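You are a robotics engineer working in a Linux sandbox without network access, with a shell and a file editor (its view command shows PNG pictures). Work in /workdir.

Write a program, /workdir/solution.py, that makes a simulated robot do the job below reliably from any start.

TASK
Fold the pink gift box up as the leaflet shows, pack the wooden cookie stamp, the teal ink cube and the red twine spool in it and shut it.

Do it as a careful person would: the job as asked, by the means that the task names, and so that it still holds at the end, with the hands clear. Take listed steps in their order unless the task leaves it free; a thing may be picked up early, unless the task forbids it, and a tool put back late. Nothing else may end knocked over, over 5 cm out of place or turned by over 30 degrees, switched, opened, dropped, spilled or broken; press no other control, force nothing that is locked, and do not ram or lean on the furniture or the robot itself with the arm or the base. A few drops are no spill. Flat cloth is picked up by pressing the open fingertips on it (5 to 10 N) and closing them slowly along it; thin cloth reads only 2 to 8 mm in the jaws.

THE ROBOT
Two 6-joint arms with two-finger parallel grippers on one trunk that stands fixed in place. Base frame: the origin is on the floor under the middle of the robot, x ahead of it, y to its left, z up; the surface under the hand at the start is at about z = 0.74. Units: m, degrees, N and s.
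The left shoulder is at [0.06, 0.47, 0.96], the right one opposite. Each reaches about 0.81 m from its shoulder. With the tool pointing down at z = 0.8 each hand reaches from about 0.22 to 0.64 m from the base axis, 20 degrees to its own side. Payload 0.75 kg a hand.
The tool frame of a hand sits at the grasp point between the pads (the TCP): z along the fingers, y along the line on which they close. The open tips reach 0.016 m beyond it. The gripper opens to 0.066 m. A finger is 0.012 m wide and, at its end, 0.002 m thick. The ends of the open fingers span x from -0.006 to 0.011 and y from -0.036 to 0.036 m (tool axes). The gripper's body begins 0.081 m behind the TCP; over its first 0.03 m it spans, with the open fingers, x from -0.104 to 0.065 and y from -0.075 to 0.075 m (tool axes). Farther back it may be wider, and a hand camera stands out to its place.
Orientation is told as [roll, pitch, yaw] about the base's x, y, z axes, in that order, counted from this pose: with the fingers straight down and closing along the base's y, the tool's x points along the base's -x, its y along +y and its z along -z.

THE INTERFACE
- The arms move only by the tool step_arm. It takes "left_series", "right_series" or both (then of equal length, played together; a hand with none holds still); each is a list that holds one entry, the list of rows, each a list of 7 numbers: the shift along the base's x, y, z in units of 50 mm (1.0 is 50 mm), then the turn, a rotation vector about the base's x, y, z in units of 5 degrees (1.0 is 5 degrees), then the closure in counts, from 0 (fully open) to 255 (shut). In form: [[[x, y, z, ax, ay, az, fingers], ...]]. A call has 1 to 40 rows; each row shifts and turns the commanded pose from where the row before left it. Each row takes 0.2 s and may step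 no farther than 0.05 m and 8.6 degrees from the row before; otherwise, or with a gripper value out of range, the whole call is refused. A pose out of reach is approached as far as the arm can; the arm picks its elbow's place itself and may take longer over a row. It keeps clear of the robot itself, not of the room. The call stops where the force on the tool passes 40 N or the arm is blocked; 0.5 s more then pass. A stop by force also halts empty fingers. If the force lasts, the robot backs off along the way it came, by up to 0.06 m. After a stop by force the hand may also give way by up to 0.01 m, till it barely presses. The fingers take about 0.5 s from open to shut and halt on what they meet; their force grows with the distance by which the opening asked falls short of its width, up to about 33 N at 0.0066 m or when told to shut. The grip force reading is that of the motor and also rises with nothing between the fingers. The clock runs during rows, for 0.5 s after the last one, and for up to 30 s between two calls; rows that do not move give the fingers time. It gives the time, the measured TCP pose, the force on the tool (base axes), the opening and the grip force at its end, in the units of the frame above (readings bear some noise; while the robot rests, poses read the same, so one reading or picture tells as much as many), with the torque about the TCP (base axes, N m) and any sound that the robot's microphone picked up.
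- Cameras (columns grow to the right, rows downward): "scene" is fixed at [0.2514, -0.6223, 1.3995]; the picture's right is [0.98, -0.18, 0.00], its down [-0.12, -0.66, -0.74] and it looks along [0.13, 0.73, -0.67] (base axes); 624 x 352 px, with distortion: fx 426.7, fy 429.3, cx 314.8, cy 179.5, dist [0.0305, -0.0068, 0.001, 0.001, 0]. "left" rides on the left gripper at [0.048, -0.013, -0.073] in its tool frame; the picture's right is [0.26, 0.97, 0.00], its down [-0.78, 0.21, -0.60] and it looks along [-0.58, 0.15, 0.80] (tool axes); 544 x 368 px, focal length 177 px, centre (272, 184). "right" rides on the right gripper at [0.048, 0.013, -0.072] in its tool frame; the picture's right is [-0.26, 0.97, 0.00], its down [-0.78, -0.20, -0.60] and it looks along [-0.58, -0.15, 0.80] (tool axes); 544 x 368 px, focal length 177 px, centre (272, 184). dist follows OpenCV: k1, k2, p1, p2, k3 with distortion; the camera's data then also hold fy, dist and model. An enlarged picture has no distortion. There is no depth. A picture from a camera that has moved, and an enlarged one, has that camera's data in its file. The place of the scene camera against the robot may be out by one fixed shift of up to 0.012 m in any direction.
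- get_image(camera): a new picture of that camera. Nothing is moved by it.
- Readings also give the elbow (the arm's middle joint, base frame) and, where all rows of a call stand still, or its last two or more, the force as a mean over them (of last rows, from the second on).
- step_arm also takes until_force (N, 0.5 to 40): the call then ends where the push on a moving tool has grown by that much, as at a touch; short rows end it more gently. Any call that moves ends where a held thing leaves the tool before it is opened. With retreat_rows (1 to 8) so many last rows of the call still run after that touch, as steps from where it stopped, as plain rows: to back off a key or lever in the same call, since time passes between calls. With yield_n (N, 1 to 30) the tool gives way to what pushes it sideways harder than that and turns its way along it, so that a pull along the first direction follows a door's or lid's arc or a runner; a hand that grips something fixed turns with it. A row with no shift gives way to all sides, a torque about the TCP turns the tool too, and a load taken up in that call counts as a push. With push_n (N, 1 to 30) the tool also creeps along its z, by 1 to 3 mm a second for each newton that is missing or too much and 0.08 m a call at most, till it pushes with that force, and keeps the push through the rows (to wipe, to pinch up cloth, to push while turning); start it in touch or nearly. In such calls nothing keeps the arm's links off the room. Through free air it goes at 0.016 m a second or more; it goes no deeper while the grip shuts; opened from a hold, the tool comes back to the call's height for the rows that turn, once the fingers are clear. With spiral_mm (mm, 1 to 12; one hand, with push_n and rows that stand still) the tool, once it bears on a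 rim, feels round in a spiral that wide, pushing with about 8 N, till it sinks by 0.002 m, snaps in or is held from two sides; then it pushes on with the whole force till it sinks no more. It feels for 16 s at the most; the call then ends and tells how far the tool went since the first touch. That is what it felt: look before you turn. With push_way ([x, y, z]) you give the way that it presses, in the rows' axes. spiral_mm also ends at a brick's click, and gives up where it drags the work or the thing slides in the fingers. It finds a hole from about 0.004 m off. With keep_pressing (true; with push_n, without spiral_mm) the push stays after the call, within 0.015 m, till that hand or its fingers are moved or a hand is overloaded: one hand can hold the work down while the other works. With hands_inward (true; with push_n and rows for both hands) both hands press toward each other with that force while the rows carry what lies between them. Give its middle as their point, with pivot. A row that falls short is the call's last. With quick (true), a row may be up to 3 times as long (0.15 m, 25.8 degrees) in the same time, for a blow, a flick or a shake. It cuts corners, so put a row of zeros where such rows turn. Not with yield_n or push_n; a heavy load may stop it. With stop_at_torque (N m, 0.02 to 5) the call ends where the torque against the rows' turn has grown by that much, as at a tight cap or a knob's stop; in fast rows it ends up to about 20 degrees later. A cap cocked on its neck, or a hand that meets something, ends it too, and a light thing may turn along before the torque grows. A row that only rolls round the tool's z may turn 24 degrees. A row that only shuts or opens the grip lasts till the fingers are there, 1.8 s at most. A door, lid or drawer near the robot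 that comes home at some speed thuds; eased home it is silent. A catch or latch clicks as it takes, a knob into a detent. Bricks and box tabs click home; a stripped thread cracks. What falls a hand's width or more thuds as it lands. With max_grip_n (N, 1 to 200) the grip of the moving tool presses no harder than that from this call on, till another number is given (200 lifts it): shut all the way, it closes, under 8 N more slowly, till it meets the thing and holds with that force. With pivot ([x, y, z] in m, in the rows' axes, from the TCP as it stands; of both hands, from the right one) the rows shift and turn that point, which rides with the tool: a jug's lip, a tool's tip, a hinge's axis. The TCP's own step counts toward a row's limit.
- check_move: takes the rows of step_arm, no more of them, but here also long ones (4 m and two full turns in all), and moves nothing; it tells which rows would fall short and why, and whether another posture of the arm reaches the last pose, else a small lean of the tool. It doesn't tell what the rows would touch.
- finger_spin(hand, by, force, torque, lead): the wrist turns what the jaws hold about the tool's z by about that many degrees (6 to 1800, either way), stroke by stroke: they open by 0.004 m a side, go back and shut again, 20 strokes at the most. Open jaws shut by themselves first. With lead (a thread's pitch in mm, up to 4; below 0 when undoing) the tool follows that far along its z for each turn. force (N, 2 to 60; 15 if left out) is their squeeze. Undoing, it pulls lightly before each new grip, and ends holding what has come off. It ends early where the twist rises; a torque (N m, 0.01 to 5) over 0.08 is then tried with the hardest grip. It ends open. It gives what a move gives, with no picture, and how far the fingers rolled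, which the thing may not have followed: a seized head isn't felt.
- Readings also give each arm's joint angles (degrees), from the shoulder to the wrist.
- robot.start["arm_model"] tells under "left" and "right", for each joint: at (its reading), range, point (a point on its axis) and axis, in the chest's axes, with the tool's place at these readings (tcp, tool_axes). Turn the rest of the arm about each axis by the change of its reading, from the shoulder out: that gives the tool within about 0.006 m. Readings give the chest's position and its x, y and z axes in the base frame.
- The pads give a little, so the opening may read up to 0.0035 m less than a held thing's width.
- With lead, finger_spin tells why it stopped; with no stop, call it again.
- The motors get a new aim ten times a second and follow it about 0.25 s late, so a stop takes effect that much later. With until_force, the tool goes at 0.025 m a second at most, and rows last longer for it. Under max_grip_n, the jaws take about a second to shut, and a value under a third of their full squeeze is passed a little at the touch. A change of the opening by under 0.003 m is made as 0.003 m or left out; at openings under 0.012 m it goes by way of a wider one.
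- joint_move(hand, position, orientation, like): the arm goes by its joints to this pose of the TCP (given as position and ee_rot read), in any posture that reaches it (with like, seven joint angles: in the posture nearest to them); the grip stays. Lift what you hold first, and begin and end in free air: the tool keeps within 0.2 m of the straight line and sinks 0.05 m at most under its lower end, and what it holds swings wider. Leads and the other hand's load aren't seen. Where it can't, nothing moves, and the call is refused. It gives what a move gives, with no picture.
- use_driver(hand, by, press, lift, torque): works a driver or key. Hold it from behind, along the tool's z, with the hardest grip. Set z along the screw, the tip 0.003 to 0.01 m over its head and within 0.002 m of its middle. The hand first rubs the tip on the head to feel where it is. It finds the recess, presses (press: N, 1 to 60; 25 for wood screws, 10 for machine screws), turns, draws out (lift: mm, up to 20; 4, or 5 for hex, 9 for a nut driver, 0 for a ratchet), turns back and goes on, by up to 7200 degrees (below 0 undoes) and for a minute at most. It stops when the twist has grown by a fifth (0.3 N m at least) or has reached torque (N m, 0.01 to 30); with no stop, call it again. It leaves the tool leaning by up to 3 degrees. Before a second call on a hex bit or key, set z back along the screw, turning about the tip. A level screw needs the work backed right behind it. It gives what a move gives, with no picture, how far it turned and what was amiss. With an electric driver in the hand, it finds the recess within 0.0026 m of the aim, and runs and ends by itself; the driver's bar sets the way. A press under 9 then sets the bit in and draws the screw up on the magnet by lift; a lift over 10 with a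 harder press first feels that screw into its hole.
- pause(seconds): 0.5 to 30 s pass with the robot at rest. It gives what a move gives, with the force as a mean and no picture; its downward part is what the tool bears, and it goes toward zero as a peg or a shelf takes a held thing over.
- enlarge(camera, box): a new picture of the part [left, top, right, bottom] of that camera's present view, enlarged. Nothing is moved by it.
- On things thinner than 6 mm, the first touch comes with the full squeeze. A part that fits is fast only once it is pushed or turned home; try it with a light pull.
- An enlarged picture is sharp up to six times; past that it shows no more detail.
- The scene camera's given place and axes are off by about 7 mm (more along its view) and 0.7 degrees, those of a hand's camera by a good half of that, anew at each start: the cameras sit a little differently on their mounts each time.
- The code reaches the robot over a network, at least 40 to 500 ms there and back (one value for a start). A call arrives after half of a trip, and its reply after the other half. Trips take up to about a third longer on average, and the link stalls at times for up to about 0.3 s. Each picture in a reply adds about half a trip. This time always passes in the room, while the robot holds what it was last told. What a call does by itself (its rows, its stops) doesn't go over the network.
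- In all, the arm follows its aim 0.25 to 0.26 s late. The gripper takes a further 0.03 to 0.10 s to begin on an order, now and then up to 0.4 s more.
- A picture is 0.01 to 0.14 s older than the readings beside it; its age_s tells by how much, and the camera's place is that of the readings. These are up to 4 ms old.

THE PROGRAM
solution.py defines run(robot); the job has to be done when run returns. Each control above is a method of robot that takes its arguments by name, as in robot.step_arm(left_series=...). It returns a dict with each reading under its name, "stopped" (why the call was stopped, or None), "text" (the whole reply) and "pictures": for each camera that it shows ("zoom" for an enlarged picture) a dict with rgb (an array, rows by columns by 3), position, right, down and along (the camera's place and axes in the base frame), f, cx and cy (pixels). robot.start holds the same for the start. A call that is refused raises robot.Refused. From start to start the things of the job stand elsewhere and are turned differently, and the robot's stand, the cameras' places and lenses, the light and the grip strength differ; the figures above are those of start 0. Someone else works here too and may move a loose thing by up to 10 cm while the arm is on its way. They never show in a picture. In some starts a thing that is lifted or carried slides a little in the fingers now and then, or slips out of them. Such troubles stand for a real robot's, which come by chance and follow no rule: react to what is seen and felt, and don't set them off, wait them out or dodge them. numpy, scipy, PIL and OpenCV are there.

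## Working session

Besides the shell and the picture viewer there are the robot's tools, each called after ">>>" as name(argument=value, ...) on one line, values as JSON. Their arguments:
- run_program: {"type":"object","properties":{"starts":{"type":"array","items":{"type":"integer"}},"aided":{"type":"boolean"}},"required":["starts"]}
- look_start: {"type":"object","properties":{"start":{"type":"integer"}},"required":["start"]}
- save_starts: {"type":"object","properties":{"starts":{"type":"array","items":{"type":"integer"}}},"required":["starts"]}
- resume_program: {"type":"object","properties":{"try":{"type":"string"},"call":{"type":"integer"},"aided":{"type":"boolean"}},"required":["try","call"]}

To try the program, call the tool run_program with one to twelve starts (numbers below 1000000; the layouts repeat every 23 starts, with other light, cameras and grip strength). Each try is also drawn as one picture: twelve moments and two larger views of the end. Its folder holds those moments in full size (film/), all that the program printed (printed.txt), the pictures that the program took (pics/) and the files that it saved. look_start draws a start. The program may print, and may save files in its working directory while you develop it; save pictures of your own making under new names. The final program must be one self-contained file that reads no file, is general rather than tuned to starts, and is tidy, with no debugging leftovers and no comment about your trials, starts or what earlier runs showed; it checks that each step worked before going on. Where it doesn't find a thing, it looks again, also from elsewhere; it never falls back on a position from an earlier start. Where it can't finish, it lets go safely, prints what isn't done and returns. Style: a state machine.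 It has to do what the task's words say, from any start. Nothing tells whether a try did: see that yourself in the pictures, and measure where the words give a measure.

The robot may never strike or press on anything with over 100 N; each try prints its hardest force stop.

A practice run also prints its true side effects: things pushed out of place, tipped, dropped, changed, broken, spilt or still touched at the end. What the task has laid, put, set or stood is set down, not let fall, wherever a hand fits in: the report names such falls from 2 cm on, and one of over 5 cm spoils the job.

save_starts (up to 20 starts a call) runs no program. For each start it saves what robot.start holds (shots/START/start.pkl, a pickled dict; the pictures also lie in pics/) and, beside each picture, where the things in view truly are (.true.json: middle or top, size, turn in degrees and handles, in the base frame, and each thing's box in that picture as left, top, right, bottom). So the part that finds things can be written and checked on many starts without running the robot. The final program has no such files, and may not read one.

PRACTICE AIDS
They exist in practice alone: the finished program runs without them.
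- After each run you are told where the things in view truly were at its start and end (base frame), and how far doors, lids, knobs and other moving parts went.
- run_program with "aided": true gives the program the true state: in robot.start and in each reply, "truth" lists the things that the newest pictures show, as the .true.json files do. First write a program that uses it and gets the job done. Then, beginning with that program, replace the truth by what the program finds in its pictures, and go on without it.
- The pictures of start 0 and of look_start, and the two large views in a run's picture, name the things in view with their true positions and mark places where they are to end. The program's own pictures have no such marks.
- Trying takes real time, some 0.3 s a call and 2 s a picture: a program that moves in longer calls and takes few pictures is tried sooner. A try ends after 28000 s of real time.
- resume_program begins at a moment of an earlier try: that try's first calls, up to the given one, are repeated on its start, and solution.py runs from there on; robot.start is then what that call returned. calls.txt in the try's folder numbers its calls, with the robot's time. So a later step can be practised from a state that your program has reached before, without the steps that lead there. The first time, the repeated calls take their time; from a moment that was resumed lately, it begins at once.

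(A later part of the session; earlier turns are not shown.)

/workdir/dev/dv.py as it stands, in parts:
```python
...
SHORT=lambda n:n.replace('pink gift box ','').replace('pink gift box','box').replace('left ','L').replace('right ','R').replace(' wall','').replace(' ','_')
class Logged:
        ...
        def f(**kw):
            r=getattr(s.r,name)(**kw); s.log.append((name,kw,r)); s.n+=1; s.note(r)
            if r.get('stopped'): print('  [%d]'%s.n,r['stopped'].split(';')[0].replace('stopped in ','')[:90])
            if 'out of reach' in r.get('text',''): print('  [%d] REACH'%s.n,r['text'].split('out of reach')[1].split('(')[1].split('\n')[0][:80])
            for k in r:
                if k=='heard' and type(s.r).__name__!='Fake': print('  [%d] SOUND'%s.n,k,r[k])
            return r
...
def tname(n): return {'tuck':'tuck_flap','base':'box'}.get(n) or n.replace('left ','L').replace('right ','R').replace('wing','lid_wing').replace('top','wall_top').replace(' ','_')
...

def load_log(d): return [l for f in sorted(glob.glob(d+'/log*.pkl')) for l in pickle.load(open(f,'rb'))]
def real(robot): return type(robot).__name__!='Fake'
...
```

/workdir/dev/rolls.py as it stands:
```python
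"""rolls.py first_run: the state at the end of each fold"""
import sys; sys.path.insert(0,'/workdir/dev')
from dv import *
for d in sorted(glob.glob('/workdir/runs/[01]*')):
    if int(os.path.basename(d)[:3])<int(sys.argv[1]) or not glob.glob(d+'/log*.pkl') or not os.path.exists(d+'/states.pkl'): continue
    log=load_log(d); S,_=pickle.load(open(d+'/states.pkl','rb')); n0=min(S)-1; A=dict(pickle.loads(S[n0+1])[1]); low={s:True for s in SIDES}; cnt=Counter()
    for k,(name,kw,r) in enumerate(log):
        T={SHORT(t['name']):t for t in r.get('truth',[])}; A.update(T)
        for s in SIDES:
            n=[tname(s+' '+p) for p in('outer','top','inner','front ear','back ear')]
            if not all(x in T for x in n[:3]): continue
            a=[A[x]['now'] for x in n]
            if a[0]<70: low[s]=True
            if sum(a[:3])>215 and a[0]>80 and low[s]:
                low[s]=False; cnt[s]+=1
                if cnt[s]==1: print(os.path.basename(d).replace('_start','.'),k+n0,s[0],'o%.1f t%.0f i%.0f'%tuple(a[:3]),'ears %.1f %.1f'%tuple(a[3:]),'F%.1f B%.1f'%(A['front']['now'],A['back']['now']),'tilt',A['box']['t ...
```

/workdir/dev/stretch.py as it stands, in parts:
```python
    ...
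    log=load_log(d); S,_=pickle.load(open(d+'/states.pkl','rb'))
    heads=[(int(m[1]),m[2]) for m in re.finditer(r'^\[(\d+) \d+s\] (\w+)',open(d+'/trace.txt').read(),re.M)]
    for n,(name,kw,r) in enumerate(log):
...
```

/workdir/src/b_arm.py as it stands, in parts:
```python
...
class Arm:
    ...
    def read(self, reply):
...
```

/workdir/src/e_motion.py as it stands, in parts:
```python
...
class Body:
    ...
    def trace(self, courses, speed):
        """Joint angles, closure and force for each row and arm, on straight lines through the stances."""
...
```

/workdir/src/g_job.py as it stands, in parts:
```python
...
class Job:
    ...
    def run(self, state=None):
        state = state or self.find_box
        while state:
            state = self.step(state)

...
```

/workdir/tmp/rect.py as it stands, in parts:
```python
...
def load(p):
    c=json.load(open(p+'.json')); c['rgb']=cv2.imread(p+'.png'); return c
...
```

>>> run_program(starts=[20,92,99], aided=true)

```text
start 20: the program ran to its end; ended at 818 s after 387 calls; force stops 0; side effects: none; picture: runs/094_start20/film.png
truly, at the start (base frame, m): pink gift box middle [0.327, 0.113, 0.741], turned -77.0 degrees; wooden cookie stamp middle [0.549, -0.312, 0.753], turned 17.0 degrees; pink gift box inside top [0.331, 0.114, 0.743], turned -77.0 degrees; teal ink cube middle [0.527, -0.241, 0.753], turned 17.0 degrees; red twine spool middle [0.505, -0.169, 0.753], turned 17.0 degrees; pink gift box back wall middle [0.416, 0.134, 0.741], turned to -0.0 degrees (shut 90.0, open 0.0); pink gift box front wall middle [0.24, 0.092, 0.741], turned to 0.0 degrees (shut 90.0, open 0.0); pink gift box left outer wall middle [0.298, 0.235, 0.741], turned to -0.0 degrees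 (shut 90.0, open 0.0); pink gift box right outer wall middle [0.356, -0.009, 0.741], turned to -0.0 degrees (shut 90.0, open 0.0); pink gift box left back ear middle [0.387, 0.247, 0.741], turned to 0.0 degrees (shut 90.0, open 0.0); pink gift box left front ear middle [0.214, 0.205, 0.741], turned to -0.0 degrees (shut 90.0, open 0.0); pink gift box right back ear middle [0.441, 0.021, 0.741], turned to 0.0 degrees (shut 90.0, open 0.0); pink gift box left wall top middle [0.29, 0.269, 0.741], turned to 0.0 degrees (shut 90.0, open 0.0); pink gift box right front ear middle [0.268, -0.021, 0.741], turned to -0.0 degrees (shut 90.0, open 0.0); pink gift box right wall top middle [0.364, -0.043, 0.741], turned to 0.0 degrees (shut 90.0, open 0.0); pink gift box lid middle [0.502, 0.155, 0.741], turned to -0.0 degrees (shut 90.0, open 0.0)
truly, at the end (base frame, m): pink gift box middle [0.359, 0.249, 0.741], turned -154.0 degrees; wooden cookie stamp middle [0.549, -0.312, 0.753], turned 17.0 degrees; pink gift box inside top [0.361, 0.245, 0.743], turned -154.0 degrees; teal ink cube middle [0.527, -0.241, 0.753], turned 17.0 degrees; red twine spool middle [0.505, -0.169, 0.753], turned 17.0 degrees; pink gift box tuck flap middle [0.389, 0.188, 0.947], turned to 0.1 degrees (shut 90.0, open 0.0); pink gift box lid middle [0.387, 0.192, 0.862], turned to -0.2 degrees (shut 90.0, open 0.0); pink gift box left lid wing middle [0.482, 0.237, 0.862], turned to -2.2 degrees (shut 90.0, open 0.0); pink gift box left wall top middle [0.441, 0.288, 0.805], turned to 80.2 degrees (shut 90.0, open 0.0); pink gift box right lid wing middle [0.292, 0.146, 0.863], turned to 0.0 degrees (shut 90.0, open 0.0); pink gift box front wall middle [0.334, 0.302, 0.773], turned to 91.1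 degrees (shut 90.0, open 0.0); pink gift box left inner wall middle [0.437, 0.287, 0.775], turned to 99.0 degrees (shut 90.0, open 0.0); pink gift box left outer wall middle [0.444, 0.29, 0.773], turned to 89.6 degrees (shut 90.0, open 0.0); pink gift box back wall middle [0.386, 0.195, 0.773], turned to 87.8 degrees (shut 90.0, open 0.0); pink gift box right front ear middle [0.227, 0.262, 0.772], turned to -26.1 degrees (shut 90.0, open 0.0); pink gift box right back ear middle [0.281, 0.144, 0.772], turned to -1.2 degrees (shut 90.0, open 0.0)
truly, parts that move: pink gift box back wall turns from 90 (shut) to 0 (open) degrees: -0 at the start, -0 to 89.9 on the way, 87.8 at the end; pink gift box front wall turns from 90 (shut) to 0 (open) degrees: 0 at the start, 0 to 154.3 on the way, 91.1 at the end; pink gift box left outer wall turns from 90 (shut) to 0 (open) degrees: -0 at the start, -0.5 to 90.6 on the way, 89.6 at the end; pink gift box right outer wall turns from 90 (shut) to 0 (open) degrees: -0 at the start, -2.1 to 2.5 on the way, 0.2 at the end; pink gift box left back ear turns from 90 (shut) to 0 (open) degrees: 0 at the start, -1.2 to 168.6 on the way, 89.6 at the end; pink gift box left front ear turns from 90 (shut) to 0 (open) degrees: -0 at the start, -51.3 to 142.1 on the way, 89.5 at the end; pink gift box right back ear turns from 90 (shut) to 0 (open) degrees: 0 at the start, -1.4 to 0.7 on the way, -1.2 at the end; pink gift box left wall top turns from 90 (shut) to 0 (open) degrees: 0 at the start, 0 to 98.9 on the way, 80.2 at the end
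[387 818s] end, real 1196s

start 92: the program ran to its end; ended at 937 s after 413 calls; force stops 0; side effects: none; picture: runs/094_start92/film.png
truly, at the start (base frame, m): pink gift box middle [0.318, 0.237, 0.741], turned -115.0 degrees; wooden cookie stamp middle [0.461, -0.267, 0.753], turned 33.0 degrees; pink gift box inside top [0.322, 0.235, 0.743], turned -115.0 degrees; teal ink cube middle [0.42, -0.205, 0.753], turned 33.0 degrees; red twine spool middle [0.378, -0.142, 0.753], turned 33.0 degrees; pink gift box back wall middle [0.4, 0.198, 0.741], turned to -0.0 degrees (shut 90.0, open 0.0); pink gift box right back ear middle [0.349, 0.093, 0.741], turned to 0.0 degrees (shut 90.0, open 0.0); pink gift box lid middle [0.481, 0.16, 0.741], turned to -0.0 degrees (shut 90.0, open 0.0); pink gift box right lid wing middle [0.436, 0.064, 0.741], turned to 0.0 degrees (shut 90.0, open 0.0); pink gift box right outer wall middle [0.265, 0.124, 0.741], turned to -0.0 degrees (shut 90.0, open 0.0); pink gift box left back ear middle [0.448, 0.304, 0.741], turned to 0.0 degrees (shut 90.0, open 0.0); pink gift box right wall top middle [0.25, 0.092, 0.741], turned to 0.0 degrees (shut 90.0, open 0.0); pink gift box left lid wing middle [0.526, 0.255, 0.741], turned to 0.0 degrees (shut 90.0, open 0.0); pink gift box front wall middle [0.237, 0.275, 0.741], turned to 0.0 degrees (shut 90.0, open 0.0); pink gift box right inner wall middle [0.235, 0.061, 0.741], turned to 0.0 degrees (shut 90.0, open 0.0); pink gift box left outer wall middle [0.372, 0.35, 0.741], turned to -0.0 degrees (shut 90.0, open 0.0)
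truly, at the end (base frame, m): pink gift box middle [0.354, 0.247, 0.741], turned -152.0 degrees; wooden cookie stamp middle [0.461, -0.267, 0.753], turned 33.0 degrees; pink gift box inside top [0.356, 0.244, 0.743], turned -152.0 degrees; teal ink cube middle [0.42, -0.205, 0.753], turned 33.0 degrees; red twine spool middle [0.378, -0.142, 0.753], turned 33.0 degrees; pink gift box tuck flap middle [0.384, 0.189, 0.947], turned to 1.2 degrees (shut 90.0, open 0.0); pink gift box lid middle [0.383, 0.191, 0.862], turned to 0.6 degrees (shut 90.0, open 0.0); pink gift box right lid wing middle [0.29, 0.142, 0.863], turned to -0.3 degrees (shut 90.0, open 0.0); pink gift box left lid wing middle [0.477, 0.24, 0.863], turned to -2.6 degrees (shut 90.0, open 0.0); pink gift box front wall middle [0.326, 0.299, 0.773], turned to 90.2 degrees (shut 90.0, open 0.0); pink gift box right front ear middle [0.22, 0.254, 0.772], turned to -22.2 degrees (shut 90.0, open 0.0); pink gift box left wall top middle [0.433, 0.289, 0.805], turned to 80.6 degrees (shut 90.0, open 0.0); pink gift box back wall middle [0.382, 0.194, 0.773], turned to 87.7 degrees (shut 90.0, open 0.0); pink gift box right back ear middle [0.279, 0.14, 0.772], turned to 0.5 degrees (shut 90.0, open 0.0); pink gift box left inner wall middle [0.43, 0.288, 0.775], turned to 98.6 degrees (shut 90.0, open 0.0); pink gift box left outer wall middle [0.436, 0.291, 0.773], turned to 89.6 degrees (shut 90.0, open 0.0)
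truly, parts that move: pink gift box back wall turns from 90 (shut) to 0 (open) degrees: -0 at the start, -0.3 to 88.9 on the way, 87.7 at the end; pink gift box right back ear turns from 90 (shut) to 0 (open) degrees: 0 at the start, 0 to 0.5 on the way, 0.5 at the end; pink gift box lid turns from 90 (shut) to 0 (open) degrees: -0 at the start, -0 to 13.7 on the way, 0.6 at the end; pink gift box right lid wing turns from 90 (shut) to 0 (open) degrees: 0 at the start, -2.2 to 1.1 on the way, -0.3 at the end; pink gift box right outer wall turns from 90 (shut) to 0 (open) degrees: -0 at the start, -1.3 to 2.5 on the way, 0.5 at the end; pink gift box left back ear turns from 90 (shut) to 0 (open) degrees: 0 at the start, 0 to 156.6 on the way, 89.5 at the end; pink gift box right wall top turns from 90 (shut) to 0 (open) degrees: 0 at the start, -0.3 to 8.2 on the way, 1.2 at the end; pink gift box left lid wing turns from 90 (shut) to 0 (open) degrees: 0 at the start, -21.5 to 43.5 on the way, -2.6 at the end
[413 936s] end, real 1304s

start 99: the program ran to its end; ended at 775 s after 372 calls; force stops 0; side effects: none; picture: runs/094_start99/film.png
truly, at the start (base frame, m): pink gift box middle [0.352, 0.222, 0.741], turned -101.0 degrees; wooden cookie stamp middle [0.494, -0.067, 0.753], turned 164.0 degrees; pink gift box inside top [0.356, 0.221, 0.743], turned -101.0 degrees; teal ink cube middle [0.473, -0.139, 0.753], turned 164.0 degrees; red twine spool middle [0.452, -0.211, 0.753], turned 164.0 degrees; pink gift box back wall middle [0.441, 0.204, 0.741], turned to -0.0 degrees (shut 90.0, open 0.0); pink gift box left back ear middle [0.463, 0.318, 0.741], turned to 0.0 degrees (shut 90.0, open 0.0); pink gift box left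 outer wall middle [0.377, 0.345, 0.741], turned to -0.0 degrees (shut 90.0, open 0.0); pink gift box left wall top middle [0.384, 0.379, 0.741], turned to 0.0 degrees (shut 90.0, open 0.0); pink gift box lid middle [0.528, 0.186, 0.741], turned to -0.0 degrees (shut 90.0, open 0.0); pink gift box left lid wing middle [0.55, 0.29, 0.741], turned to 0.0 degrees (shut 90.0, open 0.0); pink gift box front wall middle [0.264, 0.24, 0.741], turned to 0.0 degrees (shut 90.0, open 0.0); pink gift box left inner wall middle [0.391, 0.412, 0.741], turned to 0.0 degrees (shut 90.0, open 0.0); pink gift box left front ear middle [0.288, 0.354, 0.741], turned to -0.0 degrees (shut 90.0, open 0.0); pink gift box right back ear middle [0.417, 0.091, 0.741], turned to 0.0 degrees (shut 90.0, open 0.0); pink gift box right outer wall middle [0.327, 0.1, 0.741], turned to -0.0 degrees (shut 90.0, open 0.0)
truly, at the end (base frame, m): pink gift box middle [0.357, 0.241, 0.741], turned -153.0 degrees; pink gift box inside top [0.359, 0.237, 0.743], turned -153.0 degrees; teal ink cube middle [0.473, -0.139, 0.753], turned 164.0 degrees; red twine spool middle [0.452, -0.211, 0.753], turned 164.0 degrees; pink gift box lid middle [0.386, 0.185, 0.862], turned to 0.7 degrees (shut 90.0, open 0.0); pink gift box left lid wing middle [0.48, 0.232, 0.863], turned to -2.6 degrees (shut 90.0, open 0.0); pink gift box left wall top middle [0.438, 0.282, 0.805], turned to 81.2 degrees (shut 90.0, open 0.0); pink gift box right lid wing middle [0.293, 0.136, 0.863], turned to -0.8 degrees (shut 90.0, open 0.0); pink gift box front wall middle [0.33, 0.293, 0.773], turned to 90.1 degrees (shut 90.0, open 0.0); pink gift box left inner wall middle [0.434, 0.28, 0.775], turned to 98.1 degrees (shut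 90.0, open 0.0); pink gift box left outer wall middle [0.44, 0.284, 0.773], turned to 89.6 degrees (shut 90.0, open 0.0); pink gift box back wall middle [0.385, 0.187, 0.773], turned to 87.8 degrees (shut 90.0, open 0.0); pink gift box right front ear middle [0.224, 0.25, 0.772], turned to -23.7 degrees (shut 90.0, open 0.0); pink gift box right back ear middle [0.282, 0.134, 0.772], turned to -0.2 degrees (shut 90.0, open 0.0); pink gift box right outer wall middle [0.246, 0.183, 0.742], turned to 0.3 degrees (shut 90.0, open 0.0); pink gift box right wall top middle [0.215, 0.167, 0.742], turned to 1.2 degrees (shut 90.0, open 0.0)
truly, parts that move: pink gift box back wall turns from 90 (shut) to 0 (open) degrees: -0 at the start, -0 to 88 on the way, 87.8 at the end; pink gift box left back ear turns from 90 (shut) to 0 (open) degrees: 0 at the start, -0.5 to 157.8 on the way, 89.5 at the end; pink gift box left outer wall turns from 90 (shut) to 0 (open) degrees: -0 at the start, -2.1 to 90.5 on the way, 89.6 at the end; pink gift box left wall top turns from 90 (shut) to 0 (open) degrees: 0 at the start, 0 to 99 on the way, 81.2 at the end; pink gift box lid turns from 90 (shut) to 0 (open) degrees: -0 at the start, -0 to 5.7 on the way, 0.7 at the end; pink gift box left lid wing turns from 90 (shut) to 0 (open) degrees: 0 at the start, -21.5 to 44.3 on the way, -2.6 at the end; pink gift box front wall turns from 90 (shut) to 0 (open) degrees: 0 at the start, 0 to 153.2 on the way, 90.1 at the end; pink gift box left inner wall turns from 90 (shut) to 0 (open) degrees: 0 at the start, 0 to 106.4 on the way, 98.1 at the end
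[372 775s] end, real 1160s
```

```bash
cd /workdir; python3 dev/rolls.py 88 | grep " l " | cut -c1-90; sed -n '/set_front/,$p' runs/094_start99/trace.txt | cut -c1-150; python3 - <<'P'
import glob,re
for d in ['094_start99','093_start99','093_start20','093_start92']:
    L=[l.split() for l in open('/workdir/runs/'+d+'/calls.txt')]; t=[0]+[float(l[1]) for l in L]
    s=''
    for k,l in enumerate(L):
        if 225<=k<=430:
            c={'pause':'p','get_image':'g','step_arm':'s','joint_move':'j'}[l[3]]
            if c=='p': c='' if k+1<len(L) and L[k+1][3]=='get_image' else 'P%d'%(t[k+1]-t[k])
            if c=='g': c='<%d>'%(k+1)
            s+=c
    print(d,s)
P
```

```text
088.30 348 l o90.4 t99 i47 ears 90.0 91.0 F91.2 B87.6 tilt 0
[239 480s] set_front
     F=91 Lfe=-23 Rfe=-24 |351 240 -62  ~ 0.99 err 0.0 -0.2 0.3 lid4:+4
[252 511s] fold_back_ear
     B=67 |378 242 -34  ~ 0.98 err 0.1 -0.4 0.2 
     B=88 |377 241 -33  ~ 0.98 0.96 0.97 err 0.3 -0.3 0.3 
  cost 1.2 left ['left back ear'] post 1.14 (d0.59 pitch28 slack5) front/d405@8:7 left front ear/d405@7:8 left wing/cam@4:10
     Lbe=92 |373 242 -32  ~ 0.97 err -0.0 1.0 -0.0 
[278 572s] fold_front_ear
     B=87 |373 241 -32  ~ 0.96 0.96 0.94 err -0.4 -0.0 0.1 
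     F=85 Lfe=78 |372 240 -32  ~ 0.97 err -0.9 -1.2 0.3 
[303 628s] curl_side
     Lo=50 Lt=26 Li=2 |373 242 -32  ~ 0.99 err -1.0 0.1 0.2 
[319 667s] square_walls
     B=87 |354 243 -62  ~ 0.94 err -0.9 -0.1 0.2 
     F=92 |355 242 -63  ~ 0.82 err -1.7 -0.8 0.2 
[336 704s] square_walls
[336 704s] roll_side
  [340] row 31 (left hand): the held thing left the tool
  [353] SOUND heard click, click
     Lfe=90 Lo=89 Lt=81 Li=95 |355 242 -63 tilt1 ~ 0.95 err -1.8 0.1 0.1 Lt81:+4
     lid=1 Lbe=90 Li=98 |356 243 -62  ~ 0.93 err -1.1 -0.2 -0.1 Lt81:+4 Li98:-3
[372 775s] end, real 1160s
094_start99 <226>sssssssP3sss<239>sssssP2sP2P5ss<252>ssss<258>ss<262>s<265>s<268>sssssP4ss<278>ss<282>s<285>s<288>sjssssssP4ssjs<303>ssssssssssP4sss<319>ssss<325>ssssssP5ss<336>ssssssP3ssssP2ssssssP2ssssjs<363>ssssjss<372>
093_start99 s<228>sssssssssP3ssss<244>s<247>s<250>ssjs<256>sssssss<265>s<268>s<271>ssssssP3sss<283>sssssssP2sP2P5ss<298>ssss<304>ss<308>s<311>s<314>ssssssP4ss<325>sjssssssP4ssjs<340>sssssssssP4sss<355>ssss<361>sssssssP5ss<373>ssssssP3ssssP2ssssssP2ssssssP2ssssssP2ssssssP2ssssssP2ssss<426>sssss
093_start20 ssssP3sss<235>sssssssP2sP2P5ss<250>ssss<256>ss<260>s<263>s<266>ss<270>s<273>s<276>sssssP4ss<286>s<289>s<292>ssssP4ss<301>s<304>sssssssssP4sss<319>ssss<325>sssssssP5ss<337>s<340>ssssssP3ssssP2ssssssP2ssssssP2ssssssP2ssssssP2ssssssP2ssss<393>ssssssP3ssssP2ssssssP2ssssssP2ssssssP2sssss
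093_start92 <227>s<230>ssssssssP3sss<244>sssssssP2sP2P5ss<259>ssss<265>ss<269>s<272>s<275>ssssssP4ss<286>s<289>sjssssssP4ssjs<304>ssssssssP4sss<318>ssss<324>sssssssP5ss<336>ssssssP3ssssP2ssssssP2ssssssP2ssssssP2ssssssP2ssssssP2ssss<389>s<392>ssssssP3ssssP2ssssssP2ssssssP2ssssssP2ssssssTraceback (most recent call last):
  File "/workdir/dev/rolls.py", line 12, in <module>
    a=[A[x]['now'] for x in n]
       ~^^^
KeyError: 'Lfront_ear'
```

```bash
cd /workdir; sed -i "s/a=\[A\[x\]\['now'\] for x in n\]/a=[A.get(x,{}).get('now',-99) for x in n]/; s/(A\['front'\]\['now'\],A\['back'\]\['now'\])/(A.get('front',{}).get('now',-9),A.get('back',{}).get('now',-9))/; s/A\['box'\]\['tilt'\]/A.get('box',{}).get('tilt')/" dev/rolls.py; python3 dev/rolls.py 83 | grep " l " | sed 's/ears //; s/ tilt / /' | cut -c1-70 | paste - - | column -t -s$'\t'
cat > solution.py <<'E'
def run(robot):
    seen={t['name']:t for t in robot.start.get('truth',[])}
    print({k:v for k,v in robot.start.items() if k.endswith(('position','ee_rot','ft_force','finger_gap')) and 'chest' not in k})
    for c in ('left','right','scene'):
        r=robot.get_image(camera=c); seen.update({t['name']:t for t in r.get('truth',[])})
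    print('; '.join('%s %.1f'%(n[14:],t['now']) for n,t in seen.items() if 'now' in t)); print({k:seen.get('pink gift box',{}).get(k) for k in('centre','yaw','tilt')})
E
```

```text
bash: column: command not found
```

>>> resume_program(try="093_start99", call=380, aided=true)

```text
start 99: the program ran to its end; ended at 816 s after 3 calls; force stops 0; side effects: gift box lid is still touched; gift box left side is still touched; gift box left inner is still touched; picture: runs/095_start99/film.png
truly, at the start (base frame, m): pink gift box middle [0.352, 0.222, 0.741], turned -101.0 degrees; wooden cookie stamp middle [0.494, -0.067, 0.753], turned 164.0 degrees; pink gift box inside top [0.356, 0.221, 0.743], turned -101.0 degrees; teal ink cube middle [0.473, -0.139, 0.753], turned 164.0 degrees; red twine spool middle [0.452, -0.211, 0.753], turned 164.0 degrees; pink gift box back wall middle [0.441, 0.204, 0.741], turned to -0.0 degrees (shut 90.0, open 0.0); pink gift box left back ear middle [0.463, 0.318, 0.741], turned to 0.0 degrees (shut 90.0, open 0.0); pink gift box left outer wall middle [0.377, 0.345, 0.741], turned to -0.0 degrees (shut 90.0, open 0.0); pink gift box left wall top middle [0.384, 0.379, 0.741], turned to 0.0 degrees (shut 90.0, open 0.0); pink gift box lid middle [0.528, 0.186, 0.741], turned to -0.0 degrees (shut 90.0, open 0.0); pink gift box left lid wing middle [0.55, 0.29, 0.741], turned to 0.0 degrees (shut 90.0, open 0.0); pink gift box front wall middle [0.264, 0.24, 0.741], turned to 0.0 degrees (shut 90.0, open 0.0); pink gift box left inner wall middle [0.391, 0.412, 0.741], turned to 0.0 degrees (shut 90.0, open 0.0); pink gift box left front ear middle [0.288, 0.354, 0.741], turned to -0.0 degrees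 (shut 90.0, open 0.0); pink gift box right back ear middle [0.417, 0.091, 0.741], turned to 0.0 degrees (shut 90.0, open 0.0); pink gift box right outer wall middle [0.327, 0.1, 0.741], turned to -0.0 degrees (shut 90.0, open 0.0)
truly, at the end (base frame, m): pink gift box middle [0.356, 0.241, 0.742], turned -153.0 degrees; wooden cookie stamp middle [0.494, -0.067, 0.753], turned 164.0 degrees; pink gift box inside top [0.358, 0.238, 0.743], turned -153.0 degrees; teal ink cube middle [0.473, -0.139, 0.753], turned 164.0 degrees; red twine spool middle [0.452, -0.211, 0.753], turned 164.0 degrees; pink gift box left wall top middle [0.436, 0.282, 0.806], turned to 66.2 degrees (shut 90.0, open 0.0); pink gift box left inner wall middle [0.419, 0.273, 0.781], turned to 81.1 degrees (shut 90.0, open 0.0); pink gift box left outer wall middle [0.439, 0.284, 0.773], turned to 90.3 degrees (shut 90.0, open 0.0); pink gift box right lid wing middle [0.29, 0.139, 0.863], turned to 0.8 degrees (shut 90.0, open 0.0); pink gift box left back ear middle [0.452, 0.253, 0.772], turned to 89.8 degrees (shut 90.0, open 0.0); pink gift box lid middle [0.384, 0.187, 0.862], turned to 2.0 degrees (shut 90.0, open 0.0); pink gift box front wall middle [0.33, 0.293, 0.773], turned to 91.3 degrees (shut 90.0, open 0.0); pink gift box right back ear middle [0.281, 0.134, 0.772], turned to -0.7 degrees (shut 90.0, open 0.0); pink gift box left lid wing middle [0.478, 0.235, 0.863], turned to -2.7 degrees (shut 90.0, open 0.0); pink gift box back wall middle [0.384, 0.188, 0.773], turned to 88.2 degrees (shut 90.0, open 0.0); pink gift box tuck flap middle [0.384, 0.188, 0.947], turned to 0.6 degrees (shut 90.0, open 0.0)
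truly, parts that move: pink gift box back wall turns from 90 (shut) to 0 (open) degrees: -0 at the start, -0 to 88.2 on the way, 88.2 at the end; pink gift box left back ear turns from 90 (shut) to 0 (open) degrees: 0 at the start, -0.7 to 154 on the way, 89.8 at the end; pink gift box left outer wall turns from 90 (shut) to 0 (open) degrees: -0 at the start, -0.2 to 90.4 on the way, 90.3 at the end; pink gift box left wall top turns from 90 (shut) to 0 (open) degrees: 0 at the start, 0 to 66.8 on the way, 66.2 at the end; pink gift box lid turns from 90 (shut) to 0 (open) degrees: -0 at the start, -0 to 6.6 on the way, 2 at the end; pink gift box left lid wing turns from 90 (shut) to 0 (open) degrees: 0 at the start, -22.2 to 44.6 on the way, -2.7 at the end; pink gift box front wall turns from 90 (shut) to 0 (open) degrees: 0 at the start, 0 to 154 on the way, 91.3 at the end; pink gift box left inner wall turns from 90 (shut) to 0 (open) degrees: 0 at the start, -0.1 to 81.3 on the way, 81.1 at the end
{'left_position': [0.4198, 0.2831, 0.7956], 'left_ee_rot': [-15.1, 5.4, 104.7], 'left_ft_force': [5.2, -0.3, -0.2], 'left_finger_gap': 0.035, 'right_position': [0.3141, 0.1623, 0.8579], 'right_ee_rot': [1.7, -68.7, 26.5], 'right_ft_force': [-0.3, -3.2, 9.3], 'right_finger_gap': 0.002}
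left wall top 66.2; left inner wall 81.1; left outer wall 90.2; left front ear 89.8; right lid wing 0.8; left back ear 89.8; lid 2.0; front wall 91.3; right back ear -0.7; left lid wing -2.7; back wall 88.2; tuck flap 0.6
{'centre': [0.356, 0.241, 0.742], 'yaw': -153.0, 'tilt': 0}
```

```bash
cd /workdir
cat > dev/prefold.py <<'E'
"""front wall before and in each first fold"""
import sys; sys.path.insert(0,'/workdir/dev')
from dv import *
for d in sorted(glob.glob('/workdir/runs/[01]*')):
    if int(os.path.basename(d)[:3])<int(sys.argv[1]) or not os.path.exists(d+'/trace.txt') or not glob.glob(d+'/log*.pkl'): continue
    tr=open(d+'/trace.txt').read(); st=[(int(a),b) for a,b in re.findall(r'^\[(\d+) \d+s\] (\w+)',tr,re.M)]
    rolls=[k for k,(n,s) in enumerate(st) if s=='roll_side']
    if not rolls or st[0][1]!='find_box': continue
    log=load_log(d); out=[]
    for k in rolls:
        n=st[k][0]; A={}
        for l in log[:n]: A.update({SHORT(t['name']):t for t in l[2].get('truth',[])})
        pre={x:A.get(x,{}).get('now',-9) for x in('front','back')}
        m=next((j for j in range(n,len(log)) if log[j][0]=='pause' and log[j][1]['seconds']==3),None)
        if m is None: continue
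        for l in log[n:m+1]: A.update({SHORT(t['name']):t for t in l[2].get('truth',[])})
        s='left' if not out or len(rolls)>2 and A.get(tname('right outer'),{}).get('now',0)<20 else 'right'
        g=lambda x:A.get(x,{}).get('now',-9)
        out.append('%s%s F%.1f>%.1f B%.1f>%.1f t%.0f i%.0f'%(s[0],'N' if st[k-2][1]=='square_walls' else ' ',pre['front'],g('front'),pre['back'],g('back'),g(tname(s+' top')),g(tname(s+' inner'))))
    print(os.path.basename(d).replace('_start','.').ljust(6),' | '.join(out))
E
python3 dev/prefold.py 84; python3 - <<'P'
import glob,re
for d in sorted(glob.glob('/workdir/runs/09[03]_*')):
    L=[l.split() for l in open(d+'/calls.txt')]; t=[0]+[float(l[1]) for l in L]; s=''
    for k,l in enumerate(L):
        c={'pause':'p','get_image':'g','step_arm':'s','joint_move':'s'}[l[3]]
        if c=='p': c='' if k+1<len(L) and L[k+1][3]=='get_image' else str(int(t[k+1]-t[k]))
        s+=c
    print(d.split('start')[1],[('N' if m[1] else '-')+str(m[2].count('2')) for m in re.finditer(r'(5ss(?:gs)*g)?s+3((?:s{4,7}2)+)',s)],end='; ')
P
```

```text
086.11 lN F91.7>90.2 B89.0>88.9 t99 i46 | r  F90.0>90.0 B89.7>89.7 t99 i44
086.14 lN F92.2>91.2 B88.8>88.7 t99 i46 | r  F89.6>89.6 B89.4>89.4 t100 i43
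086.23 lN F87.2>86.4 B87.5>87.5 t99 i46 | r  F89.0>89.0 B89.2>89.2 t100 i43
086.24 lN F90.7>90.0 B87.8>87.8 t99 i45 | r  F89.9>89.6 B89.4>89.4 t99 i41
086.26 lN F90.8>90.2 B84.8>85.7 t97 i49 | r  F89.1>89.2 B88.5>88.5 t100 i44
086.27 lN F91.8>91.2 B88.4>88.2 t99 i49 | r  F90.6>90.6 B89.5>89.5 t100 i43
086.28 lN F87.7>86.9 B86.1>86.0 t97 i48 | r  F88.9>88.9 B89.4>89.4 t100 i38
086.29 lN F90.4>89.6 B86.9>86.3 t99 i47 | r  F89.0>89.0 B88.4>88.4 t100 i44
086.31 lN F90.7>89.9 B86.8>86.7 t99 i47 | r  F89.0>89.1 B88.9>88.9 t100 i44
086.35 lN F91.7>90.2 B88.4>88.5 t99 i45 | r  F90.7>90.7 B89.7>89.7 t99 i45
086.40 lN F90.5>90.3 B88.7>87.3 t99 i48 | r  F90.3>90.3 B87.7>87.7 t100 i42
086.41 lN F92.2>91.2 B85.9>86.0 t99 i48 | r  F90.5>90.5 B89.6>89.6 t100 i45
087.25 lN F90.3>89.4 B88.2>88.2 t100 i47 | r  F90.1>90.1 B89.5>89.5 t100 i42
087.30 lN F91.9>91.2 B87.3>87.2 t99 i46 | r  F90.5>88.9 B89.4>89.4 t100 i44
087.32 lN F92.3>91.2 B85.5>85.5 t96 i50 | r  F90.6>90.6 B89.1>89.1 t100 i43
087.34 lN F90.7>90.0 B87.6>87.5 t99 i47 | r  F89.9>89.9 B89.9>89.9 t100 i43
087.36 lN F91.7>91.2 B88.0>87.7 t99 i47 | r  F90.5>90.5 B89.9>89.9 t100 i43
087.38 lN F90.8>90.1 B87.2>87.0 t99 i46 | r  F90.1>90.1 B89.7>89.7 t100 i45
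087.39 lN F92.2>91.2 B86.6>86.4 t99 i47 | r  F90.6>90.6 B89.7>89.7 t99 i43
087.42 lN F92.0>91.2 B87.7>87.7 t99 i47 | r  F88.9>88.9 B89.6>89.6 t100 i43
087.49 lN F91.1>90.6 B87.7>87.6 t99 i47 | r  F90.3>90.0 B89.4>89.4 t100 i43
087.52 lN F92.1>91.2 B89.2>88.2 t99 i47 | r  F89.8>89.8 B89.2>89.2 t99 i44
087.55 lN F92.3>91.2 B88.3>88.8 t96 i47 | r  F90.5>89.5 B89.3>89.3 t100 i44
087.63 lN F92.2>91.2 B88.8>88.8 t99 i48 | r  F90.2>89.4 B90.2>90.2 t100 i46
088.30 lN F92.2>91.2 B87.6>87.6 t99 i47 | r  F90.6>90.5 B89.5>89.5 t100 i45
088.36 lN F91.7>91.0 B88.5>88.3 t99 i46 | r  F90.6>90.6 B89.7>89.7 t99 i43
088.38 lN F91.7>90.5 B87.1>87.0 t99 i47 | r  F90.2>89.6 B89.5>89.5 t100 i45
088.39 lN F92.2>91.2 B88.3>88.2 t99 i46 | r  F90.7>90.2 B89.6>89.6 t100 i45
088.42 lN F91.9>91.2 B87.6>87.7 t99 i48 | r  F88.7>88.7 B89.6>89.6 t100 i43
088.47 lN F90.5>89.7 B87.8>87.7 t99 i44 | r  F89.7>89.7 B89.7>89.7 t100 i43
088.50 lN F90.8>90.1 B88.0>87.8 t99 i46 | r  F90.0>90.0 B89.5>89.5 t100 i43
088.51 lN F91.8>91.1 B88.1>88.1 t97 i48 | r  F90.5>90.2 B89.8>89.8 t100 i44
088.54 lN F91.7>91.1 B87.6>87.5 t99 i46 | r  F90.4>90.4 B90.0>90.0 t100 i43
088.56 lN F92.2>91.2 B85.5>85.8 t98 i48 | r  F90.6>90.3 B89.7>89.7 t99 i43
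089.25 lN F91.6>90.2 B89.0>88.8 t100 i47 | r  F90.1>90.1 B89.1>89.1 t100 i44
089.34 lN F90.7>89.9 B88.4>88.4 t100 i45 | r  F89.8>89.8 B90.3>90.3 t100 i43
089.57 lN F92.0>91.2 B88.5>88.5 t99 i45 | r  F89.3>89.3 B89.7>89.7 t100 i42
089.58 lN F92.0>91.2 B88.2>88.1 t99 i46 | r  F90.2>90.2 B89.3>89.3 t100 i44
089.59 lN F92.1>91.1 B88.1>88.2 t99 i50 | r  F90.6>90.5 B89.7>89.7 t100 i46
089.60 lN F92.2>91.1 B87.9>88.0 t96 i43 | r  F90.8>89.2 B89.7>89.7 t100 i48
089.61 lN F92.2>91.2 B88.7>88.4 t99 i45 | r  F90.7>90.7 B89.6>89.6 t99 i44
089.62 lN F92.2>91.2 B88.2>88.1 t99 i46 | r  F90.4>90.4 B89.7>89.7 t100 i43
089.64 lN F92.1>91.2 B87.1>86.9 t92 i56 | r  F90.5>90.5 B89.9>89.9 t99 i45
089.65 lN F92.3>91.2 B87.9>87.8 t100 i44 | r  F88.7>88.7 B89.5>89.5 t100 i43
091.73 lN F92.2>91.2 B87.6>87.9 t99 i45 | r  F90.6>88.8 B89.4>89.4 t99 i41
091.75 lN F92.1>91.1 B85.9>85.8 t98 i49 | r  F89.5>89.5 B89.4>89.4 t100 i43
091.79 lN F92.0>91.2 B87.2>87.1 t99 i44 | r  F90.7>90.3 B89.2>89.2 t99 i44
091.80 lN F92.1>91.2 B88.1>88.0 t99 i48 | r  F89.9>89.9 B89.8>89.8 t99 i44
091.81 lN F92.1>91.2 B88.7>88.6 t99 i45 | r  F90.3>90.3 B90.0>90.0 t100 i43
091.82 lN F92.1>91.2 B87.3>87.1 t99 i48 | r  F89.0>89.0 B89.6>89.6 t100 i43
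091.83 lN F92.2>91.2 B86.0>86.2 t98 i51 | r  F90.4>90.4 B89.5>89.5 t100 i43
091.84 lN F91.7>90.9 B88.6>88.5 t99 i47 | r  F90.6>90.3 B89.9>89.9 t100 i45
091.85 lN F91.1>90.5 B87.4>87.9 t99 i45 | r  F90.3>90.3 B89.7>89.7 t99 i44
091.86 lN F92.2>91.2 B89.1>89.0 t99 i48 | r  F90.6>90.6 B89.4>89.4 t100 i45
091.87 lN F91.9>91.2 B87.7>87.8 t99 i45 | r  F90.3>90.3 B89.6>89.7 t99 i42
091.88 lN F92.2>91.2 B88.2>88.2 t99 i46 | r  F90.7>88.9 B89.4>89.4 t100 i45
094.20 lN F92.2>91.2 B87.1>86.8 t99 i45
094.92 lN F90.8>90.2 B88.1>88.0 t99 i50
094.99 lN F91.7>90.2 B86.9>86.7 t99 i47
69 ['N2', '-2']; 70 ['N2', '-2']; 71 ['N1', '-1']; 72 ['-1', '-1']; 73 []; 74 ['-3', '-2']; 75 []; 76 ['N2', '-2']; 77 ['N1', '-2']; 78 ['N2', '-2']; 100 ['N2', '-1']; 20 ['N6', '-6', '-6', '-6', '-6', '-6', '-6', '-6', '-6']; 21 ['N2', '-2']; 22 ['N2', '-2']; 92 ['N6', '-6', '-1', '-6', '-6', '-3', '-1', '-6', '-5']; 93 ['N2', '-1']; 94 ['N2', '-3']; 95 ['N1', '-2']; 96 ['N2', '-2']; 97 ['-2', '-2']; 98 ['N1']; 99 ['N6', '-6', '-6', '-6', '-6', '-6', '-6', '-6', '-6']; 
```

```bash
cd /workdir
python3 - <<'P'
import sys; sys.path.insert(0,'/workdir/dev')
from dv import *
out=[];E=[]
for d in sorted(glob.glob('runs/08[89]_*')+glob.glob('runs/09[14]_*')):
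    if not os.path.exists(d+'/obs.pkl'): continue
    O=pickle.load(open(d+'/obs.pkl','rb'))
    for k,o in enumerate(O[1:-1],1):
        if o['changes']=={'front':(88,70,100)} and o['truth']:
            pre=O[k-1]['truth'][1]['front']; est0=o['before'][1]['front']; est=O[k+1]['before'][1]['front']; tr=o['truth'][1]['front']
            out.append('%.0f(%+.1f)>%.1f(%+.1f)'%(pre,est0-pre,tr,est-tr)); E.append((est0-pre,est-tr))
print(' '.join(out)); print(np.mean(E,0),np.std(E,0))
P
grep -n "def refine" -A42 src/d_vision.py; grep -n "^def track" -A32 src/d_vision.py;  grep -n "^def vagueness" -A22 src/d_vision.py
```

```text
84(-0.1)>92.2(+0.1) 84(+0.0)>91.7(-0.3) 84(+0.4)>91.7(+1.7) 84(+0.1)>92.2(-0.7) 84(-0.5)>91.9(+0.4) 84(+0.0)>90.5(+0.2) 84(+0.3)>90.8(-0.7) 83(+0.0)>91.8(+0.6) 83(+0.0)>91.7(-0.3) 83(-0.1)>92.2(+1.0) 84(-0.0)>91.6(+0.0) 83(+0.0)>90.7(+1.0) 83(-0.3)>92.0(+0.5) 84(-0.4)>92.0(+0.4) 84(+0.1)>92.1(-0.5) 84(+0.1)>92.2(-0.8) 83(+0.4)>92.2(-0.2) 84(+0.2)>92.2(+1.4) 84(-0.3)>92.1(-0.2) 84(-0.1)>92.3(-0.3) 84(-0.2)>92.2(+0.0) 84(-0.1)>92.2(-0.3) 83(-0.4)>92.0(+0.7) 84(+0.2)>92.1(-0.0) 83(+0.0)>92.1(-0.1) 83(-0.1)>92.1(-0.6) 85(+0.0)>92.2(+0.2) 84(+0.4)>91.7(-0.4) 84(+0.3)>91.6(+0.9) 84(-0.8)>92.2(-0.2) 84(-0.2)>92.1(+0.1) 83(-0.3)>92.2(-0.9) 84(-0.2)>92.2(-0.1) 84(+0.0)>90.8(-0.4) 83(-0.1)>91.7(-0.7)
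[-0.05  0.04] [0.26 0.61]
235:def refine(views, carton, names, reaches):
236-    """Fit the place and the angles of the named panels to their borders; each camera may be a little off."""
237-    free = [name for name in names if name != "base"]
238-    prior = np.r_[carton.place, [carton.angles[name] for name in free], np.zeros(3 * len(views))]
239-    spread = np.r_[0.004, 0.004, 0.03, [PLAY.get(name.split()[-1], 1.5) for name in free], [0.0002] * 3 * len(views)]
240-
241-    def state(x):
242-        poses = [frame(drift) @ view.pose for view, drift in zip(views, x[3 + len(free):].reshape(-1, 3))]
243-        return Carton(x[:3], carton.angles | dict(zip(free, x[3:]))), poses
244-
245-    def misses(x):
246-        box, poses = state(x)
247-        return np.concatenate([rims.misses(box, pose) for rims, pose in zip(found, poses)])
248-
249-    x = prior
250-    for reach in reaches:
251-        box, poses = state(x)
252-        found = [Rims(view, box, pose, names).snap(reach) for view, pose in zip(views, poses)]
253-        x = robust_fit(misses, x, spread, max(0.7, reach / 3), 3, prior)
254-    return state(x)[0]
255-
256-
257-PLAY = {"outer": 1.0, "top": 0.3, "inner": 0.3, "lid": 1.5, "back": 3, "front": 2.5, "wing": 4, "tuck": 1.0}
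258-
259-
260-def agreement(views, carton, names, reach=2):
261-    """The share of the named panels' borders that the views bear out, and how many points they could show."""
262-    support = np.concatenate([Rims(view, carton, names=names).support(reach) for view in views])
263-    return support.sum() / max(len(support), 1), len(support)
264-
265-
266-def unexplained(views, carton):
267-    """The share of the pink around the box that its silhouette does not cover."""
268-    inside = outside = 1
269-    for view in views:
270-        pink, mask = (view.evidence > 0.15).astype(np.uint8), silhouette(view, carton)
271-        patches = cv2.connectedComponents(cv2.erode(pink, np.ones((3, 3))))[1]
272-        joined = np.isin(patches, patches[mask > 0]) & (patches > 0)
273-        inside, outside = inside + joined.sum(), outside + (joined > cv2.dilate(mask, np.ones((7, 7)))).sum()
274-    return outside / inside
275-
276-
277-def track(views, carton, doubts):
277:def track(views, carton, doubts):
278-    """Find the box again: first its place, by the panels that are sure, then each doubtful crease within its range.
279-    Gives how well the views bear it out, and the box."""
280-    unsure = [kin for name in doubts for kin in family(name)]
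281-    sure, found = [name for name in carton.shown if name not in unsure], []
282-    for search, enough in ((None, 0.7), ((0.13, 45, 0.013), 0.3), ((0.21, 180, 0.015), 0)):
283-        box = sweep(views, carton, sure, *search) if search else carton
284-        fits = [refine(views, sweep(views, box, sure, 0.016, 6, 0.004), sure, (8, 5, 3)), refine(views, box, sure, (4, 3))]
285-        box = max(fits, key=lambda fit: agreement(views, fit, sure, 1)[0] - unexplained(views, fit))
286-        for name in list(doubts) * min(len(doubts), 2):
287-            box = scan(views, box, name, np.arange(doubts[name][0], doubts[name][1] + 1, 5))
288-        box = refine(views, box, box.shown, (5, 3, 2))
289-        found.append((agreement(views, box, box.shown)[0] - 2 * unexplained(views, box), box))
290-        if max(share for share, _ in found) > enough:
291-            break
292-    return max(found, key=lambda pair: pair[0])
293-
294-
295-def vagueness(lens, pose, carton, names):
296-    """How poorly a camera at this pose would tell the box's place and the angles of the named creases."""
297-    rims = Rims(lens, carton, pose, carton.shown)
298-    changes = [carton.moved(carton.place + step) for step in np.diag([MM, MM, 0.008])]
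299-    changes += [carton.bent({name: carton.angles[name] + 2}) for name in names]
300-    jac = np.column_stack([rims.misses(change, pose) for change in changes])
301-    return np.trace(np.linalg.inv(jac.T @ jac + 0.1 * np.eye(len(changes))))
295:def vagueness(lens, pose, carton, names):
296-    """How poorly a camera at this pose would tell the box's place and the angles of the named creases."""
297-    rims = Rims(lens, carton, pose, carton.shown)
298-    changes = [carton.moved(carton.place + step) for step in np.diag([MM, MM, 0.008])]
299-    changes += [carton.bent({name: carton.angles[name] + 2}) for name in names]
300-    jac = np.column_stack([rims.misses(change, pose) for change in changes])
301-    return np.trace(np.linalg.inv(jac.T @ jac + 0.1 * np.eye(len(changes))))
```

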